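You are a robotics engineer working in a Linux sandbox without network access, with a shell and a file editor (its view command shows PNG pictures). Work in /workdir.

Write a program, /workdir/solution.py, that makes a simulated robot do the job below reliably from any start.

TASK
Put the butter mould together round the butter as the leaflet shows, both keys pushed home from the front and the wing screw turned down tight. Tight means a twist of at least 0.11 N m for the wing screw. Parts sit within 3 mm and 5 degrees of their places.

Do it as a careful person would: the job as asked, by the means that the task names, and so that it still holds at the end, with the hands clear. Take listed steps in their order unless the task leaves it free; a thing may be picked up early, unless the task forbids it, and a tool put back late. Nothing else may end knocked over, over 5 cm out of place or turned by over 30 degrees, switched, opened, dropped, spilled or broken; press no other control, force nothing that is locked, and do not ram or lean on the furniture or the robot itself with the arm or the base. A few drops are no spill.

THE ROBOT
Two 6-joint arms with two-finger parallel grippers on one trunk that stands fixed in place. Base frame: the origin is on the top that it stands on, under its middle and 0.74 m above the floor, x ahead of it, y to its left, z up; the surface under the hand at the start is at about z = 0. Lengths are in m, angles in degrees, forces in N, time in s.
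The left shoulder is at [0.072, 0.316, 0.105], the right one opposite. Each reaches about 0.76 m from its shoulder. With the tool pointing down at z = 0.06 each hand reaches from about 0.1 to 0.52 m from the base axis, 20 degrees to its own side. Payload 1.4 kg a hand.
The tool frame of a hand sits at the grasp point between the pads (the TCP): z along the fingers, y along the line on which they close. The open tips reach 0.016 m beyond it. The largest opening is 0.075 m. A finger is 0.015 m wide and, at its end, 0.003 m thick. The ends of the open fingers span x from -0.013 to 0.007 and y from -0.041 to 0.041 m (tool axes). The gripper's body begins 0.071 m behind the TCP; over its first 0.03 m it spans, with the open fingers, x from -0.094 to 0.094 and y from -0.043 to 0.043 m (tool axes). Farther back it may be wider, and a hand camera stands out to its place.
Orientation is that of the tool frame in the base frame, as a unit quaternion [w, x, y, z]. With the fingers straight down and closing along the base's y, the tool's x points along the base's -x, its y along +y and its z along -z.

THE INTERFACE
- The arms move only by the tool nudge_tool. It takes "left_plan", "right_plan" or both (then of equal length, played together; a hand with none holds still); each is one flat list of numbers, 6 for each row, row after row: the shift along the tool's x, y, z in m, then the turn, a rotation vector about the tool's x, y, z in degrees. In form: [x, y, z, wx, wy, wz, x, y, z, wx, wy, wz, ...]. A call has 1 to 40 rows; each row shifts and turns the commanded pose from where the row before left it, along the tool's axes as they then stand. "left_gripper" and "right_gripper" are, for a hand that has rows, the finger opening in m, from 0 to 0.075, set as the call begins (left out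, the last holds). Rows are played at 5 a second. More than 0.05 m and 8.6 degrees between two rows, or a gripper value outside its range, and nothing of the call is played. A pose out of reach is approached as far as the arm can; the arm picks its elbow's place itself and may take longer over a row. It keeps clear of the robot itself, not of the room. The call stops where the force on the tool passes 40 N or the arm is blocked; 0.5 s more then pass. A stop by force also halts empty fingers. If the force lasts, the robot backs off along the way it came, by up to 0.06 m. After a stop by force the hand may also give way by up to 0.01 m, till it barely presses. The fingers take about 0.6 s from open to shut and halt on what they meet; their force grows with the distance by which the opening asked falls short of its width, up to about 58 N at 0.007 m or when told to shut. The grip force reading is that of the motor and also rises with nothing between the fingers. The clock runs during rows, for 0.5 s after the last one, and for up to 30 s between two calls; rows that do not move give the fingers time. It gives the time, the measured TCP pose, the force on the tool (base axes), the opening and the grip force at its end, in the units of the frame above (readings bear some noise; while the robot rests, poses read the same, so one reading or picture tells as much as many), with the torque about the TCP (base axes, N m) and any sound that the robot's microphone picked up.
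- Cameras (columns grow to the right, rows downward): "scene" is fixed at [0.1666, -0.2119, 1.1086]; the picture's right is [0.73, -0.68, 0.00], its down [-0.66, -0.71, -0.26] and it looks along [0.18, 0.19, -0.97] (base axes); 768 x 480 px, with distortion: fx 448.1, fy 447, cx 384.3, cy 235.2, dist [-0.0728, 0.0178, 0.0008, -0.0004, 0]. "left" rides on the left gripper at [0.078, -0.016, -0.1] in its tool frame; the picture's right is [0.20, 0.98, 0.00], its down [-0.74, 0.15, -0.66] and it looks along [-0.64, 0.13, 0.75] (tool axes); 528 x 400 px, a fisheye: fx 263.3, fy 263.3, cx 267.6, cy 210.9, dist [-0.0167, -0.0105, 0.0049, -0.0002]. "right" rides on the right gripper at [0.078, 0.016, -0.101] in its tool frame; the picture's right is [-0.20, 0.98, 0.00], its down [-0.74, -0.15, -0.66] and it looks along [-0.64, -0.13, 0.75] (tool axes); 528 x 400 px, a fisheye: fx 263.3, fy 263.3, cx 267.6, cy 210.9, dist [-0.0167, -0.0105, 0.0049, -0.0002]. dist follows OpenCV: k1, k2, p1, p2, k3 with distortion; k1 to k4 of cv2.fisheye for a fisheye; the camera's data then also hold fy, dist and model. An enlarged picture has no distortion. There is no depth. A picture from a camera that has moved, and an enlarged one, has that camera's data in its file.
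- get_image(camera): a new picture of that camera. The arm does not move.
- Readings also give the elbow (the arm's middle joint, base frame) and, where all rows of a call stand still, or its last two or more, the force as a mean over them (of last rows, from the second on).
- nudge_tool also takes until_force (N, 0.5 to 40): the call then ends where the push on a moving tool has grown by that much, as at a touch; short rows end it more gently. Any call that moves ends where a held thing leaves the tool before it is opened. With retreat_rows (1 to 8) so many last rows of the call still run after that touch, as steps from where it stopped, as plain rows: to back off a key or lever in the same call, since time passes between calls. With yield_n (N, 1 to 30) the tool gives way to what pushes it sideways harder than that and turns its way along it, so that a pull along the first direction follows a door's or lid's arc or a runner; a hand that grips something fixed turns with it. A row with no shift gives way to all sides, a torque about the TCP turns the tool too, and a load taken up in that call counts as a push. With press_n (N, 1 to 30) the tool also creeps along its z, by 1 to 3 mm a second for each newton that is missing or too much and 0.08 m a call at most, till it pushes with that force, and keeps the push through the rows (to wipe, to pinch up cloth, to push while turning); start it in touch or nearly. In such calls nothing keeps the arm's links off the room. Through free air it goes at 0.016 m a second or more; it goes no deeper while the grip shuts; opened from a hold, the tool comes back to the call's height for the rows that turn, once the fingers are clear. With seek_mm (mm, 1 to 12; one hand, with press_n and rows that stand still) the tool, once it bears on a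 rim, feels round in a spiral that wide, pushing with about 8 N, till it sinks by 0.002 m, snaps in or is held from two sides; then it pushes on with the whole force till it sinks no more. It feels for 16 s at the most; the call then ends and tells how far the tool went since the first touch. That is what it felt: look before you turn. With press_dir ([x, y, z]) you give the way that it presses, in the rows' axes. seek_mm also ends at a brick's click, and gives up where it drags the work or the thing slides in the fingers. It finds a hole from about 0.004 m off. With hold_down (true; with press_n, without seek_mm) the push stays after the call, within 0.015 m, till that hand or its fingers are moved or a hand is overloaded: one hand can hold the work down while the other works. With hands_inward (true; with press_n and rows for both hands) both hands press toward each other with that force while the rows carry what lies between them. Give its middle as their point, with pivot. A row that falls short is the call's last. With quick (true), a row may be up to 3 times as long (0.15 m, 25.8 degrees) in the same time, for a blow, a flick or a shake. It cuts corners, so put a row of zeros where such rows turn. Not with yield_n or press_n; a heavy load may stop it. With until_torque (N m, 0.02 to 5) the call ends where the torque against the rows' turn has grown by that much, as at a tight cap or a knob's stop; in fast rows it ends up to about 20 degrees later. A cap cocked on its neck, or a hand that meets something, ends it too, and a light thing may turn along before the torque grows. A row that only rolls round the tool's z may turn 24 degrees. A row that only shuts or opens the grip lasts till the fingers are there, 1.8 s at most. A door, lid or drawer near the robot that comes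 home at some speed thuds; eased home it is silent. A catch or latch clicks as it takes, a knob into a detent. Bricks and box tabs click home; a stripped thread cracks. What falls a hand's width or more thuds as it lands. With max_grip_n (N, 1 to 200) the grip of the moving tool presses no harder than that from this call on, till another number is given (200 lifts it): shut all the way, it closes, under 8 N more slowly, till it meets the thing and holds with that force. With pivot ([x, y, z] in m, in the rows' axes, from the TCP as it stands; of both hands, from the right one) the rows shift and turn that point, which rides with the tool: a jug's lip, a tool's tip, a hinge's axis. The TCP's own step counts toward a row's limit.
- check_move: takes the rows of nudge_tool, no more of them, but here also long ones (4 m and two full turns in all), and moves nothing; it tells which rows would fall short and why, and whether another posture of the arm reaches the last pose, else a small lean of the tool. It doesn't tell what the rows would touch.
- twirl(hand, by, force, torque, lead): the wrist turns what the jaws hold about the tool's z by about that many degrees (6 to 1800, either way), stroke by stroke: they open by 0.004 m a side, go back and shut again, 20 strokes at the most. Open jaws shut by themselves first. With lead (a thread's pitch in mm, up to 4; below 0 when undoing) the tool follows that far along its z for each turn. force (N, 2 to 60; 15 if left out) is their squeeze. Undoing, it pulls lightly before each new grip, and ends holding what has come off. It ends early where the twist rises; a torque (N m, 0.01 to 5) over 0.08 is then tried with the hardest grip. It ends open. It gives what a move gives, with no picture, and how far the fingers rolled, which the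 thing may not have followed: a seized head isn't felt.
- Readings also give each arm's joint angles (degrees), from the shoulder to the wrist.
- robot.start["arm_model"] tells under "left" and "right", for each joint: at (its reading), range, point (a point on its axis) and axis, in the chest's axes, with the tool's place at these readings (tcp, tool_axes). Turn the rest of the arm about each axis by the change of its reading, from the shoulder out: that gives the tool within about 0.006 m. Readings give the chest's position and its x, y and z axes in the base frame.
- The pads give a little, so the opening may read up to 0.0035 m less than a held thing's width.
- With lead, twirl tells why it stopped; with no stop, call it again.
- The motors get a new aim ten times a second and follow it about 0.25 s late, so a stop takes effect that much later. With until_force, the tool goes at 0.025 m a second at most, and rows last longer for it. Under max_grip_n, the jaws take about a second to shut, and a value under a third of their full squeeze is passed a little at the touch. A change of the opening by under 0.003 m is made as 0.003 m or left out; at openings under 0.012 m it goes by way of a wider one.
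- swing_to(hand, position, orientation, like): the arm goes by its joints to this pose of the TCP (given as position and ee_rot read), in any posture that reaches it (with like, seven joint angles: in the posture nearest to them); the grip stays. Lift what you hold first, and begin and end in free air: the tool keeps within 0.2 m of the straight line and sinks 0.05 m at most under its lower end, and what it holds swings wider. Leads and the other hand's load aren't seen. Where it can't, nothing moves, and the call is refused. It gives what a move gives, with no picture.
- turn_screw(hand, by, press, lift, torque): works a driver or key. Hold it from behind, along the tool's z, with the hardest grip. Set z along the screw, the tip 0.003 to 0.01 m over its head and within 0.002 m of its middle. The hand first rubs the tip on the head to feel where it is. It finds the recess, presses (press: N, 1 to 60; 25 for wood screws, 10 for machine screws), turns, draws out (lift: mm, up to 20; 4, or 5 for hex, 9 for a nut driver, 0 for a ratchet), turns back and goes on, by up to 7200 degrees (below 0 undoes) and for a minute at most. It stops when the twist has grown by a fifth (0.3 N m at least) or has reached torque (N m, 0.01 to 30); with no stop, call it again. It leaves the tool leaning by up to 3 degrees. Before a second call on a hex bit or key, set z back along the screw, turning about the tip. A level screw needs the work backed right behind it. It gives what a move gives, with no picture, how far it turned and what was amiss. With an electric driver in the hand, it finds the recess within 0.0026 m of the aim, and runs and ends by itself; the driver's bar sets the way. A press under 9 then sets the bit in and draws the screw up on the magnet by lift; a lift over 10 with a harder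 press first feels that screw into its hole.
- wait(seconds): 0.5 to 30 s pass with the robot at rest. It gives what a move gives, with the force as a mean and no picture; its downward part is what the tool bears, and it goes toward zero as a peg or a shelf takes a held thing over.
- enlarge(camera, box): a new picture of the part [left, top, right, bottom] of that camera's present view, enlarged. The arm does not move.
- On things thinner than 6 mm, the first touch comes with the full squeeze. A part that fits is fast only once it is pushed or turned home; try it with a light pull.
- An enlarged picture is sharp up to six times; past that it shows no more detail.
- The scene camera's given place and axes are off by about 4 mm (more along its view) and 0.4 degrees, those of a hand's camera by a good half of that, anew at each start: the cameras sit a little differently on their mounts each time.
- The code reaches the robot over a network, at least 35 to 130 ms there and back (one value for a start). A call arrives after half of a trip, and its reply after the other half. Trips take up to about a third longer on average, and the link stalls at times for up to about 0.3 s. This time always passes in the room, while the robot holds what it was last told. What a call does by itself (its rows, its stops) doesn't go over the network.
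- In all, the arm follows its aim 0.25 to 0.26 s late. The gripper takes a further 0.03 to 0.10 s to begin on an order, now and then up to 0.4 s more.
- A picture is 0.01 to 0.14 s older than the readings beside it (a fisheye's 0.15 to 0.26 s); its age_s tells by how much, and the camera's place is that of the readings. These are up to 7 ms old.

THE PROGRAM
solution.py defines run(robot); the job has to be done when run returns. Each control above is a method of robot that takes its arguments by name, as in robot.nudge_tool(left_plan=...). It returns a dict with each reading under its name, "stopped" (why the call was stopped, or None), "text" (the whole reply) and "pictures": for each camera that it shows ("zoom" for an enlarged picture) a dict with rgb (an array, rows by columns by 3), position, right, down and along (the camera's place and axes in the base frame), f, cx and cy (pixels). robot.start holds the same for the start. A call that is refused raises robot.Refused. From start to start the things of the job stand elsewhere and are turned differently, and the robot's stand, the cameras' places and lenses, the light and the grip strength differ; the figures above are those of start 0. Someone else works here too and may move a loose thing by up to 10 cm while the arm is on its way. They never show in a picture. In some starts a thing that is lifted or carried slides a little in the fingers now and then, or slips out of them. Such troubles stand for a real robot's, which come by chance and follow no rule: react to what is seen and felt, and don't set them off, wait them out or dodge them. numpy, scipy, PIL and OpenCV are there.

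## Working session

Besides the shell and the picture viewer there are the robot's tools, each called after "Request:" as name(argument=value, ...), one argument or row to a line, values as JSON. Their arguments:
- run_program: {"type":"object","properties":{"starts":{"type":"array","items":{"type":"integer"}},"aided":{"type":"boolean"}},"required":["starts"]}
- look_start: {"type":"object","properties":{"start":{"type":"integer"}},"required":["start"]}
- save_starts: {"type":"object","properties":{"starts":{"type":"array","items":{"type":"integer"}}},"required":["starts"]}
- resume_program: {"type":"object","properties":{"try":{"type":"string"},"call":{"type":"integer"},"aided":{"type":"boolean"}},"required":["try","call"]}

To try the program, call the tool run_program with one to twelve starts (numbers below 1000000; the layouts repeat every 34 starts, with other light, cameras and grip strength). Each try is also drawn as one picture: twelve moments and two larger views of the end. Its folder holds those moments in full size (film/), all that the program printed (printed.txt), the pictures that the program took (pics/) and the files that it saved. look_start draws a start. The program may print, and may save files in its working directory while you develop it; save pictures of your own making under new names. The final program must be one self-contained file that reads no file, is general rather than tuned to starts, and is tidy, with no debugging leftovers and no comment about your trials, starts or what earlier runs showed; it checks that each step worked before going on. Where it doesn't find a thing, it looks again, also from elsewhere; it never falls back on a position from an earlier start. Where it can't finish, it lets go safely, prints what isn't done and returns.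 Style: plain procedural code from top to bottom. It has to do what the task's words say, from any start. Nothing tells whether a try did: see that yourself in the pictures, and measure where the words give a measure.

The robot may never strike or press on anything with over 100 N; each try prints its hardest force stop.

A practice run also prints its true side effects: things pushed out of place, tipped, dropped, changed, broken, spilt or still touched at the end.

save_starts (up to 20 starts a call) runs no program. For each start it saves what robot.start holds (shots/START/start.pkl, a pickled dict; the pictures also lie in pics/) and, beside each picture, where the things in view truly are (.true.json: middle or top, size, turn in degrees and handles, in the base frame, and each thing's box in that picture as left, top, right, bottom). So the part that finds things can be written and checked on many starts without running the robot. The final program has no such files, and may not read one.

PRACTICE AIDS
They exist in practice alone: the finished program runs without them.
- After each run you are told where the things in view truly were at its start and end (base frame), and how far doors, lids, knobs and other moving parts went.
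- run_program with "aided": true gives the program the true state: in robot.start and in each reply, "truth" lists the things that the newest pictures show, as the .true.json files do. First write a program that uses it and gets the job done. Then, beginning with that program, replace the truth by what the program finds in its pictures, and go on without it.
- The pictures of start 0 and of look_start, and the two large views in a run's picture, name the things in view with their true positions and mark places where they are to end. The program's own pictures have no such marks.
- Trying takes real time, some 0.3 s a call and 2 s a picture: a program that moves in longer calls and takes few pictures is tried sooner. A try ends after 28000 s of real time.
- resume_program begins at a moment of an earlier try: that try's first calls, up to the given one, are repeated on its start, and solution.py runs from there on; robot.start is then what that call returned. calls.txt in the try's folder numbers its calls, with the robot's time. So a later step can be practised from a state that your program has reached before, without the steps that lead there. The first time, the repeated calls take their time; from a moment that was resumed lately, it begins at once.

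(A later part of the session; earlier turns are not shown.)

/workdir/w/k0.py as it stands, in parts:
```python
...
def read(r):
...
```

Request:
run_program(
  starts=[102,103,104,105,106,107,108,109,110,111],
)

```text
start 102: the program ran to its end; ended at 1208 s after 991 calls; force stops 0; side effects: none; picture: runs/066_start102/film.png
truly, at the start (base frame, m): mould base middle [0.442, 0.229, 0.078], turned 38.0 degrees; pattern block middle [0.179, 0.032, 0.006], turned 130.0 degrees; block of butter middle [0.463, -0.05, 0.021], turned 118.0 degrees; pressing block middle [0.407, -0.219, 0.017], turned 86.0 degrees; long side middle [0.389, 0.564, 0.037], turned -96.0 degrees; end board middle [0.309, 0.572, 0.033], turned -96.0 degrees; wooden key middle [0.324, -0.008, 0.009], turned -73.0 degrees; long side middle [0.428, 0.559, 0.037], turned -96.0 degrees; end board middle [0.349, 0.568, 0.033], turned -96.0 degrees; wooden key middle [0.219, -0.133, 0.009], turned 38.0 degrees; bridge bar middle [0.205, 0.262, 0.008], turned 66.0 degrees; wing screw middle [0.47, 0.554, 0.032], turned -96.0 degrees; drying block middle [0.39, 0.563, 0.01], turned -96.0 degrees; butter slab middle [0.458, -0.005, 0.003], turned -85.0 degrees; leaflet middle [0.706, -0.109, 0.133], turned -90.0 degrees
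truly, at the end (base frame, m): mould base middle [0.339, 0.259, 0.078], turned 60.0 degrees; block of butter middle [0.338, 0.258, 0.06], turned -119.0 degrees; pressing block middle [0.339, 0.258, 0.093], turned 60.0 degrees; long side middle [0.311, 0.274, 0.056], turned -120.0 degrees; end board middle [0.366, 0.307, 0.06], turned 151.0 degrees; wooden key middle [0.389, 0.347, 0.142], turned 61.0 degrees; long side middle [0.366, 0.243, 0.056], turned 60.0 degrees; end board middle [0.311, 0.211, 0.06], turned 151.0 degrees; wooden key middle [0.29, 0.172, 0.142], turned 62.0 degrees; bridge bar middle [0.339, 0.26, 0.125], turned -120.0 degrees; wing screw middle [0.339, 0.26, 0.138], turned -90.0 degrees; drying block middle [0.39, 0.563, 0.01], turned -96.0 degrees

start 103: the program ran to its end; ended at 1443 s after 1096 calls; force stops 0; side effects: none; picture: runs/066_start103/film.png
truly, at the start (base frame, m): mould base middle [0.418, 0.166, 0.078], turned -81.0 degrees; pattern block middle [0.217, -0.008, 0.006], turned 123.0 degrees; block of butter middle [0.484, -0.076, 0.021], turned -95.0 degrees; pressing block middle [0.401, -0.253, 0.017], turned 21.0 degrees; long side middle [0.395, 0.463, 0.037], turned -93.0 degrees; end board middle [0.316, 0.467, 0.033], turned -93.0 degrees; wooden key middle [0.275, -0.137, 0.009], turned -126.0 degrees; long side middle [0.435, 0.46, 0.037], turned -93.0 degrees; end board middle [0.355, 0.465, 0.033], turned -93.0 degrees; wooden key middle [0.276, -0.322, 0.009], turned 69.0 degrees; bridge bar middle [0.578, 0.242, 0.008], turned 77.0 degrees; wing screw middle [0.477, 0.458, 0.032], turned -93.0 degrees; drying block middle [0.397, 0.463, 0.01], turned -93.0 degrees; butter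 slab middle [0.484, -0.076, 0.003], turned -95.0 degrees; leaflet middle [0.67, -0.143, 0.133], turned -90.0 degrees
truly, at the end (base frame, m): mould base middle [0.303, 0.197, 0.078], turned -67.0 degrees; block of butter middle [0.302, 0.196, 0.06], turned -67.0 degrees; pressing block middle [0.304, 0.196, 0.093], turned 113.0 degrees; end board middle [0.324, 0.146, 0.06], turned -157.0 degrees; wooden key middle [0.34, 0.104, 0.142], turned -67.0 degrees; long side middle [0.273, 0.184, 0.056], turned 113.0 degrees; end board middle [0.281, 0.247, 0.06], turned -157.0 degrees; wooden key middle [0.263, 0.288, 0.142], turned -67.0 degrees; bridge bar middle [0.302, 0.197, 0.125], turned -67.0 degrees; wing screw middle [0.302, 0.197, 0.138], turned -97.0 degrees; drying block middle [0.396, 0.463, 0.01], turned -93.0 degrees

start 104: the program ran to its end; ended at 1236 s after 1051 calls; force stops 0; side effects: none; picture: runs/066_start104/film.png
truly, at the start (base frame, m): mould base middle [0.439, 0.104, 0.078], turned -88.0 degrees; pattern block middle [0.189, -0.073, 0.006], turned -22.0 degrees; block of butter middle [0.434, -0.198, 0.021], turned -115.0 degrees; pressing block middle [0.596, 0.067, 0.017], turned 26.0 degrees; long side middle [0.418, 0.413, 0.037], turned -70.0 degrees; end board middle [0.343, 0.385, 0.033], turned -70.0 degrees; wooden key middle [0.287, -0.247, 0.009], turned -102.0 degrees; long side middle [0.455, 0.427, 0.037], turned -70.0 degrees; end board middle [0.38, 0.399, 0.033], turned -70.0 degrees; wooden key middle [0.358, -0.39, 0.009], turned 43.0 degrees; bridge bar middle [0.182, 0.174, 0.008], turned -80.0 degrees; wing screw middle [0.495, 0.441, 0.032], turned -70.0 degrees; drying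 block middle [0.419, 0.413, 0.01], turned -70.0 degrees; butter slab middle [0.446, -0.156, 0.003], turned -103.0 degrees; leaflet middle [0.661, -0.263, 0.133], turned -82.0 degrees
truly, at the end (base frame, m): mould base middle [0.261, 0.115, 0.078], turned -26.0 degrees; pressing block middle [0.261, 0.114, 0.093], turned -26.0 degrees; long side middle [0.275, 0.143, 0.056], turned 154.0 degrees; end board middle [0.31, 0.091, 0.06], turned -116.0 degrees; wooden key middle [0.171, 0.159, 0.142], turned -26.0 degrees; long side middle [0.246, 0.086, 0.056], turned 154.0 degrees; end board middle [0.211, 0.139, 0.06], turned 64.0 degrees; wooden key middle [0.35, 0.069, 0.142], turned -27.0 degrees; bridge bar middle [0.261, 0.114, 0.125], turned -27.0 degrees; wing screw middle [0.261, 0.114, 0.138], turned -147.0 degrees; drying block middle [0.419, 0.413, 0.01], turned -70.0 degrees; butter slab middle [0.446, -0.156, 0.003], turned -103.0 degrees

start 105: the program ran to its end; ended at 1317 s after 1076 calls; force stops 0; side effects: none; picture: runs/066_start105/film.png
truly, at the start (base frame, m): mould base middle [0.427, 0.103, 0.078], turned -163.0 degrees; pattern block middle [0.514, -0.143, 0.006], turned -89.0 degrees; block of butter middle [0.339, -0.143, 0.021], turned 94.0 degrees; pressing block middle [0.441, -0.317, 0.017], turned 161.0 degrees; long side middle [0.452, 0.367, 0.037], turned -84.0 degrees; end board middle [0.372, 0.359, 0.033], turned -84.0 degrees; wooden key middle [0.182, -0.159, 0.009], turned -92.0 degrees; long side middle [0.491, 0.371, 0.037], turned -84.0 degrees; end board middle [0.412, 0.363, 0.033], turned -84.0 degrees; wooden key middle [0.318, -0.362, 0.009], turned 80.0 degrees; bridge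 bar middle [0.137, 0.028, 0.008], turned -69.0 degrees; wing screw middle [0.533, 0.376, 0.032], turned -84.0 degrees; drying block middle [0.453, 0.367, 0.01], turned -84.0 degrees; butter slab middle [0.348, -0.097, 0.003], turned -88.0 degrees; leaflet middle [0.697, -0.275, 0.133], turned -91.0 degrees
truly, at the end (base frame, m): mould base middle [0.29, 0.131, 0.078], turned 108.0 degrees; pressing block middle [0.29, 0.132, 0.093], turned -72.0 degrees; long side middle [0.259, 0.121, 0.056], turned 108.0 degrees; end board middle [0.272, 0.184, 0.06], turned -162.0 degrees; wooden key middle [0.259, 0.226, 0.142], turned 108.0 degrees; end board middle [0.306, 0.079, 0.06], turned -162.0 degrees; wooden key middle [0.322, 0.036, 0.142], turned 108.0 degrees; bridge bar middle [0.29, 0.131, 0.125], turned -72.0 degrees; wing screw middle [0.29, 0.131, 0.138], turned -132.0 degrees; drying block middle [0.453, 0.367, 0.01], turned -84.0 degrees; butter slab middle [0.348, -0.097, 0.003], turned -88.0 degrees

start 106: the program ran to its end; ended at 1294 s after 1045 calls; force stops 0; side effects: none; picture: runs/066_start106/film.png
truly, at the start (base frame, m): mould base middle [0.408, 0.111, 0.078], turned -89.0 degrees; pattern block middle [0.409, -0.298, 0.006], turned 123.0 degrees; block of butter middle [0.289, -0.146, 0.021], turned -89.0 degrees; pressing block middle [0.567, 0.2, 0.017], turned -175.0 degrees; long side middle [0.43, 0.405, 0.037], turned -116.0 degrees; end board middle [0.358, 0.44, 0.033], turned -116.0 degrees; wooden key middle [0.264, -0.263, 0.009], turned -66.0 degrees; long side middle [0.465, 0.387, 0.037], turned -116.0 degrees; end board middle [0.394, 0.422, 0.033], turned -116.0 degrees; wooden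 key middle [0.383, -0.414, 0.009], turned -148.0 degrees; bridge bar middle [0.19, 0.061, 0.008], turned -44.0 degrees; wing screw middle [0.503, 0.368, 0.032], turned -116.0 degrees; drying block middle [0.431, 0.404, 0.01], turned -116.0 degrees; butter slab middle [0.289, -0.146, 0.003], turned -89.0 degrees; leaflet middle [0.644, -0.295, 0.133], turned -79.0 degrees
truly, at the end (base frame, m): mould base middle [0.31, 0.138, 0.078], turned -46.0 degrees; pressing block middle [0.311, 0.137, 0.093], turned 134.0 degrees; long side middle [0.333, 0.16, 0.056], turned 134.0 degrees; end board middle [0.348, 0.099, 0.06], turned 44.0 degrees; wooden key middle [0.24, 0.209, 0.142], turned -46.0 degrees; long side middle [0.287, 0.115, 0.056], turned 134.0 degrees; end board middle [0.272, 0.176, 0.06], turned 44.0 degrees; wooden key middle [0.379, 0.065, 0.142], turned -46.0 degrees; bridge bar middle [0.31, 0.138, 0.125], turned -46.0 degrees; wing screw middle [0.31, 0.138, 0.138], turned 160.0 degrees; drying block middle [0.431, 0.404, 0.01], turned -116.0 degrees; butter slab middle [0.289, -0.146, 0.003], turned -89.0 degrees; leaflet middle [0.644, -0.295, 0.133], turned -79.0 degrees

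start 107: the program ran to its end; ended at 1264 s after 1066 calls; force stops 0; side effects: none; picture: runs/066_start107/film.png
truly, at the start (base frame, m): mould base middle [0.406, 0.105, 0.078], turned -103.0 degrees; pattern block middle [0.224, -0.123, 0.006], turned 151.0 degrees; block of butter middle [0.356, -0.157, 0.021], turned 72.0 degrees; pressing block middle [0.482, -0.185, 0.017], turned -122.0 degrees; long side middle [0.314, 0.375, 0.037], turned -76.0 degrees; end board middle [0.237, 0.355, 0.033], turned -76.0 degrees; wooden key middle [0.207, -0.224, 0.009], turned -75.0 degrees; long side middle [0.353, 0.385, 0.037], turned -76.0 degrees; end board middle [0.276, 0.365, 0.033], turned -76.0 degrees; wooden key middle [0.294, -0.278, 0.009], turned 13.0 degrees; bridge bar middle [0.196, 0.12, 0.008], turned -114.0 degrees; wing screw middle [0.572, 0.3, 0.027], turned -91.0 degrees; drying block middle [0.316, 0.375, 0.01], turned -76.0 degrees; butter slab middle [0.34, -0.145, 0.003], turned -89.0 degrees; leaflet middle [0.668, -0.204, 0.133], turned -87.0 degrees
truly, at the end (base frame, m): mould base middle [0.235, 0.066, 0.078], turned -173.0 degrees; pressing block middle [0.236, 0.067, 0.093], turned -173.0 degrees; long side middle [0.239, 0.035, 0.056], turned -173.0 degrees; end board middle [0.181, 0.06, 0.06], turned 97.0 degrees; wooden key middle [0.334, 0.078, 0.142], turned -173.0 degrees; long side middle [0.231, 0.098, 0.056], turned -173.0 degrees; end board middle [0.29, 0.073, 0.06], turned 97.0 degrees; wooden key middle [0.136, 0.055, 0.142], turned -173.0 degrees; bridge bar middle [0.236, 0.066, 0.125], turned -173.0 degrees; wing screw middle [0.236, 0.066, 0.138], turned -143.0 degrees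; drying block middle [0.316, 0.375, 0.01], turned -76.0 degrees; butter slab middle [0.34, -0.145, 0.003], turned -89.0 degrees

start 108: the program ran to its end; ended at 1209 s after 992 calls; force stops 0; side effects: none; picture: runs/066_start108/film.png
truly, at the start (base frame, m): mould base middle [0.423, 0.238, 0.078], turned 91.0 degrees; pattern block middle [0.149, 0.122, 0.006], turned 91.0 degrees; block of butter middle [0.33, 0.02, 0.021], turned -95.0 degrees; pressing block middle [0.429, -0.121, 0.017], turned 167.0 degrees; long side middle [0.388, 0.552, 0.037], turned -69.0 degrees; end board middle [0.313, 0.523, 0.033], turned -69.0 degrees; wooden key middle [0.187, -0.004, 0.009], turned 162.0 degrees; long side middle [0.425, 0.566, 0.037], turned -69.0 degrees; end board middle [0.35, 0.537, 0.033], turned -69.0 degrees; wooden key middle [0.221, -0.161, 0.009], turned -154.0 degrees; bridge bar middle [0.238, 0.247, 0.008], turned -97.0 degrees; wing screw middle [0.464, 0.58, 0.032], turned -69.0 degrees; drying block middle [0.389, 0.552, 0.01], turned -69.0 degrees; leaflet middle [0.631, -0.056, 0.133], turned -92.0 degrees; butter slab middle [0.33, 0.02, 0.003], turned -95.0 degrees
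truly, at the end (base frame, m): mould base middle [0.379, 0.265, 0.078], turned 103.0 degrees; block of butter middle [0.379, 0.265, 0.06], turned -77.0 degrees; pressing block middle [0.381, 0.263, 0.093], turned -77.0 degrees; long side middle [0.348, 0.257, 0.056], turned 103.0 degrees; end board middle [0.367, 0.318, 0.06], turned -167.0 degrees; wooden key middle [0.402, 0.167, 0.142], turned 103.0 degrees; end board middle [0.392, 0.21, 0.06], turned -167.0 degrees; wooden key middle [0.357, 0.362, 0.142], turned 103.0 degrees; bridge bar middle [0.379, 0.264, 0.125], turned 103.0 degrees; wing screw middle [0.379, 0.264, 0.138], turned -107.0 degrees; drying block middle [0.389, 0.552, 0.01], turned -69.0 degrees; butter slab middle [0.33, 0.02, 0.003], turned -95.0 degrees

start 109: the program ran to its end; ended at 1290 s after 1115 calls; force stops 0; side effects: none; picture: runs/066_start109/film.png
truly, at the start (base frame, m): mould base middle [0.388, 0.151, 0.078], turned 90.0 degrees; pattern block middle [0.389, -0.073, 0.006], turned -134.0 degrees; block of butter middle [0.482, -0.06, 0.021], turned -97.0 degrees; pressing block middle [0.452, -0.23, 0.017], turned 105.0 degrees; long side middle [0.45, 0.434, 0.037], turned -92.0 degrees; end board middle [0.37, 0.437, 0.033], turned -92.0 degrees; wooden key middle [0.281, -0.076, 0.009], turned -84.0 degrees; long side middle [0.49, 0.432, 0.037], turned -92.0 degrees; end board middle [0.41, 0.435, 0.033], turned -92.0 degrees; wooden key middle [0.392, -0.367, 0.009], turned 130.0 degrees; bridge bar middle [0.176, 0.122, 0.008], turned -109.0 degrees; wing screw middle [0.532, 0.431, 0.032], turned -92.0 degrees; drying block middle [0.451, 0.434, 0.01], turned -92.0 degrees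; butter slab middle [0.482, -0.06, 0.003], turned -97.0 degrees; leaflet middle [0.681, -0.088, 0.133], turned -97.0 degrees
truly, at the end (base frame, m): mould base middle [0.237, 0.13, 0.078], turned 92.0 degrees; pressing block middle [0.237, 0.131, 0.093], turned 92.0 degrees; long side middle [0.205, 0.129, 0.056], turned 92.0 degrees; end board middle [0.235, 0.185, 0.06], turned -178.0 degrees; wooden key middle [0.234, 0.23, 0.142], turned 92.0 degrees; long side middle [0.269, 0.132, 0.056], turned -88.0 degrees; end board middle [0.239, 0.076, 0.06], turned -178.0 degrees; wooden key middle [0.241, 0.03, 0.142], turned 92.0 degrees; bridge bar middle [0.237, 0.131, 0.125], turned -88.0 degrees; wing screw middle [0.237, 0.131, 0.138], turned -144.0 degrees; drying block middle [0.45, 0.434, 0.01], turned -92.0 degrees

start 110: the program ran to its end; ended at 1215 s after 1073 calls; force stops 0; side effects: none; picture: runs/066_start110/film.png
truly, at the start (base frame, m): mould base middle [0.42, 0.253, 0.078], turned -99.0 degrees; pattern block middle [0.524, -0.011, 0.006], turned -115.0 degrees; block of butter middle [0.393, -0.004, 0.021], turned -68.0 degrees; pressing block middle [0.623, 0.211, 0.017], turned 6.0 degrees; long side middle [0.391, 0.543, 0.037], turned -120.0 degrees; end board middle [0.322, 0.583, 0.033], turned -120.0 degrees; wooden key middle [0.367, -0.18, 0.009], turned 161.0 degrees; long side middle [0.426, 0.523, 0.037], turned -120.0 degrees; end board middle [0.357, 0.563, 0.033], turned -120.0 degrees; wooden key middle [0.362, -0.25, 0.009], turned -172.0 degrees; bridge bar middle [0.256, 0.266, 0.008], turned -81.0 degrees; wing screw middle [0.463, 0.502, 0.032], turned -120.0 degrees; drying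 block middle [0.393, 0.542, 0.01], turned -120.0 degrees; butter slab middle [0.393, -0.004, 0.003], turned -68.0 degrees; leaflet middle [0.717, -0.087, 0.133], turned -91.0 degrees
truly, at the end (base frame, m): mould base middle [0.312, 0.255, 0.078], turned -60.0 degrees; pressing block middle [0.311, 0.255, 0.093], turned 120.0 degrees; long side middle [0.34, 0.271, 0.056], turned 120.0 degrees; end board middle [0.339, 0.208, 0.06], turned -150.0 degrees; wooden key middle [0.261, 0.341, 0.142], turned -60.0 degrees; long side middle [0.284, 0.24, 0.056], turned 120.0 degrees; end board middle [0.284, 0.303, 0.06], turned -150.0 degrees; wooden key middle [0.361, 0.169, 0.142], turned -60.0 degrees; bridge bar middle [0.312, 0.255, 0.125], turned -60.0 degrees; wing screw middle [0.312, 0.255, 0.138], turned -80.0 degrees; drying block middle [0.393, 0.542, 0.01], turned -120.0 degrees

start 111: the program ran to its end; ended at 1236 s after 1036 calls; force stops 0; side effects: none; picture: runs/066_start111/film.png
truly, at the start (base frame, m): mould base middle [0.443, 0.208, 0.078], turned -87.0 degrees; pattern block middle [0.203, -0.14, 0.006], turned 110.0 degrees; block of butter middle [0.428, -0.056, 0.021], turned 175.0 degrees; pressing block middle [0.411, -0.209, 0.017], turned 86.0 degrees; long side middle [0.383, 0.472, 0.037], turned -99.0 degrees; end board middle [0.304, 0.484, 0.033], turned -99.0 degrees; wooden key middle [0.287, -0.1, 0.009], turned -165.0 degrees; long side middle [0.423, 0.466, 0.037], turned -99.0 degrees; end board middle [0.344, 0.478, 0.033], turned -99.0 degrees; wooden key middle [0.323, -0.181, 0.009], turned -116.0 degrees; bridge bar middle [0.286, 0.143, 0.008], turned -77.0 degrees; wing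 screw middle [0.464, 0.459, 0.032], turned -99.0 degrees; drying block middle [0.385, 0.471, 0.01], turned -99.0 degrees; butter slab middle [0.408, -0.027, 0.003], turned -99.0 degrees; leaflet middle [0.647, 0.006, 0.133], turned -94.0 degrees
truly, at the end (base frame, m): mould base middle [0.343, 0.206, 0.078], turned -88.0 degrees; pressing block middle [0.343, 0.205, 0.093], turned -87.0 degrees; end board middle [0.345, 0.151, 0.06], turned -177.0 degrees; wooden key middle [0.345, 0.106, 0.142], turned -88.0 degrees; long side middle [0.311, 0.204, 0.056], turned 92.0 degrees; end board middle [0.34, 0.261, 0.06], turned -178.0 degrees; wooden key middle [0.338, 0.306, 0.142], turned -88.0 degrees; bridge bar middle [0.343, 0.206, 0.125], turned 92.0 degrees; wing screw middle [0.343, 0.206, 0.138], turned -118.0 degrees; drying block middle [0.384, 0.471, 0.01], turned -99.0 degrees
```

```bash
cd /workdir; md5sum solution.py; for r in runs/066_*; do echo "$r printed:[$(cat $r/printed.txt)] $(awk '{print $4}' $r/calls.txt | sort | uniq -c | tr -s ' \n' ' ') extra:$(awk 'NF>4' $r/calls.txt | wc -l)"; done; awk 'NF>4' runs/066_*/calls.txt | cut -c1-200 | head -20; ls runs/066_start103
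```

```text
e50b40001964120e58462acd49a52b37  solution.py
runs/066_start102 printed:[]  163 enlarge 171 get_image 589 nudge_tool 68 swing_to  extra:0
runs/066_start103 printed:[]  194 enlarge 200 get_image 620 nudge_tool 82 swing_to  extra:0
runs/066_start104 printed:[]  181 enlarge 187 get_image 610 nudge_tool 73 swing_to  extra:0
runs/066_start105 printed:[]  188 enlarge 194 get_image 621 nudge_tool 73 swing_to  extra:0
runs/066_start106 printed:[]  179 enlarge 185 get_image 609 nudge_tool 72 swing_to  extra:0
runs/066_start107 printed:[]  183 enlarge 189 get_image 621 nudge_tool 73 swing_to  extra:0
runs/066_start108 printed:[]  165 enlarge 171 get_image 591 nudge_tool 65 swing_to  extra:0
runs/066_start109 printed:[]  190 enlarge 196 get_image 653 nudge_tool 76 swing_to  extra:0
runs/066_start110 printed:[]  184 enlarge 190 get_image 638 nudge_tool 61 swing_to  extra:0
runs/066_start111 printed:[]  181 enlarge 187 get_image 601 nudge_tool 67 swing_to  extra:0
calls.txt
film
film.png
pics
printed.txt
solution.py
```

View /workdir/runs/066_start108/film.png

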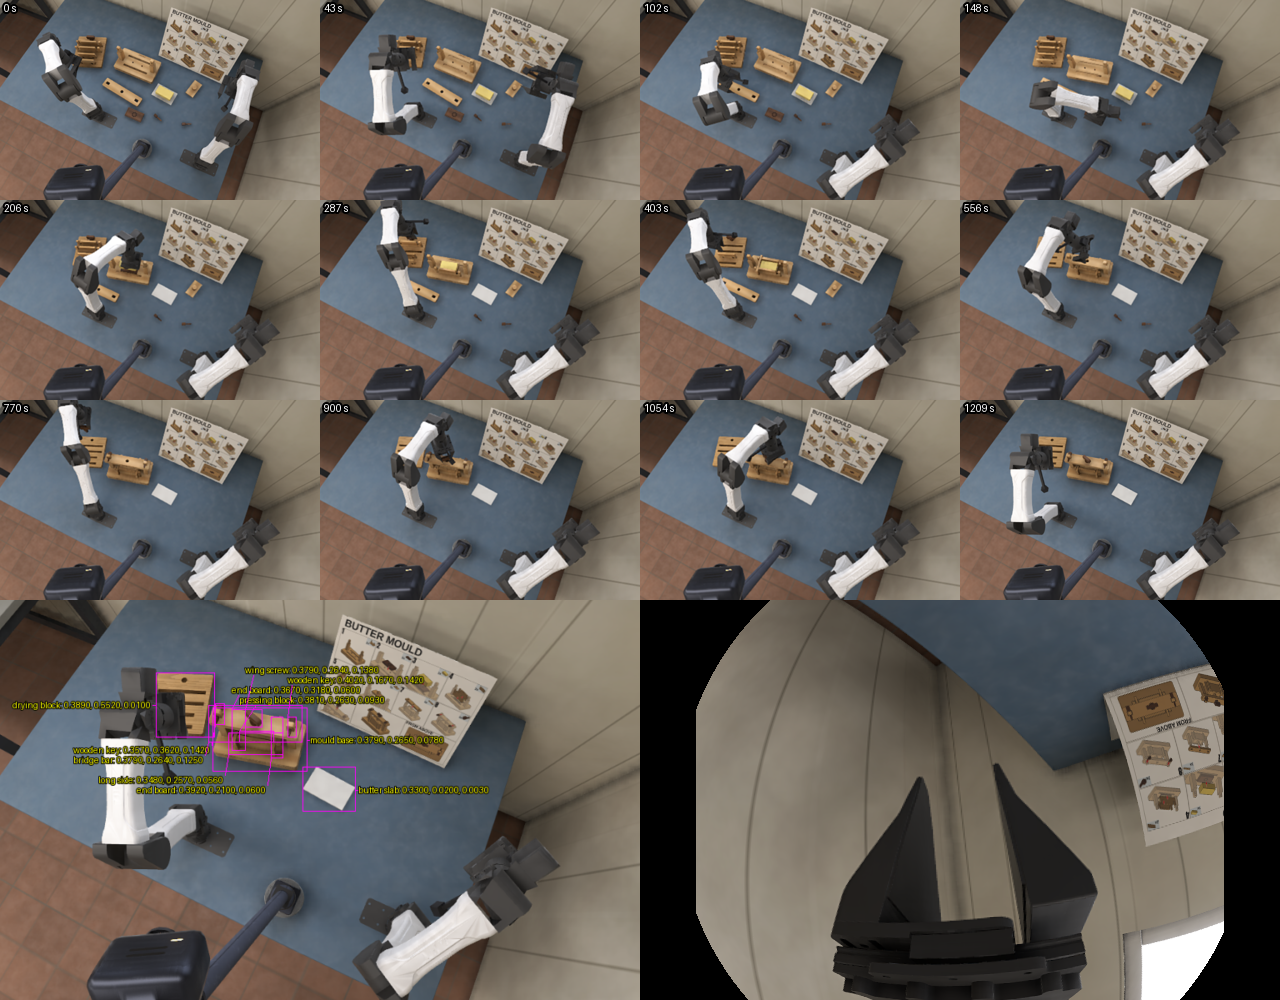

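```bash
cd /workdir && md5sum solution.py w/final_066.py && wc -l solution.py && python3 -c "import ast;ast.parse(open('solution.py').read());print('parses')" && grep -nE "open\(|pickle|truth|np\.load|imread|imwrite|np\.save" solution.py | head; ls runs | tail -12; for d in runs/066_*; do echo "$d printed bytes: $(wc -c < $d/printed.txt)"; done
```

```text
e50b40001964120e58462acd49a52b37  solution.py
e50b40001964120e58462acd49a52b37  w/final_066.py
2690 solution.py
parses
065_start78
065_start81
066_start102
066_start103
066_start104
066_start105
066_start106
066_start107
066_start108
066_start109
066_start110
066_start111
runs/066_start102 printed bytes: 0
runs/066_start103 printed bytes: 0
runs/066_start104 printed bytes: 0
runs/066_start105 printed bytes: 0
runs/066_start106 printed bytes: 0
runs/066_start107 printed bytes: 0
runs/066_start108 printed bytes: 0
runs/066_start109 printed bytes: 0
runs/066_start110 printed bytes: 0
runs/066_start111 printed bytes: 0
```

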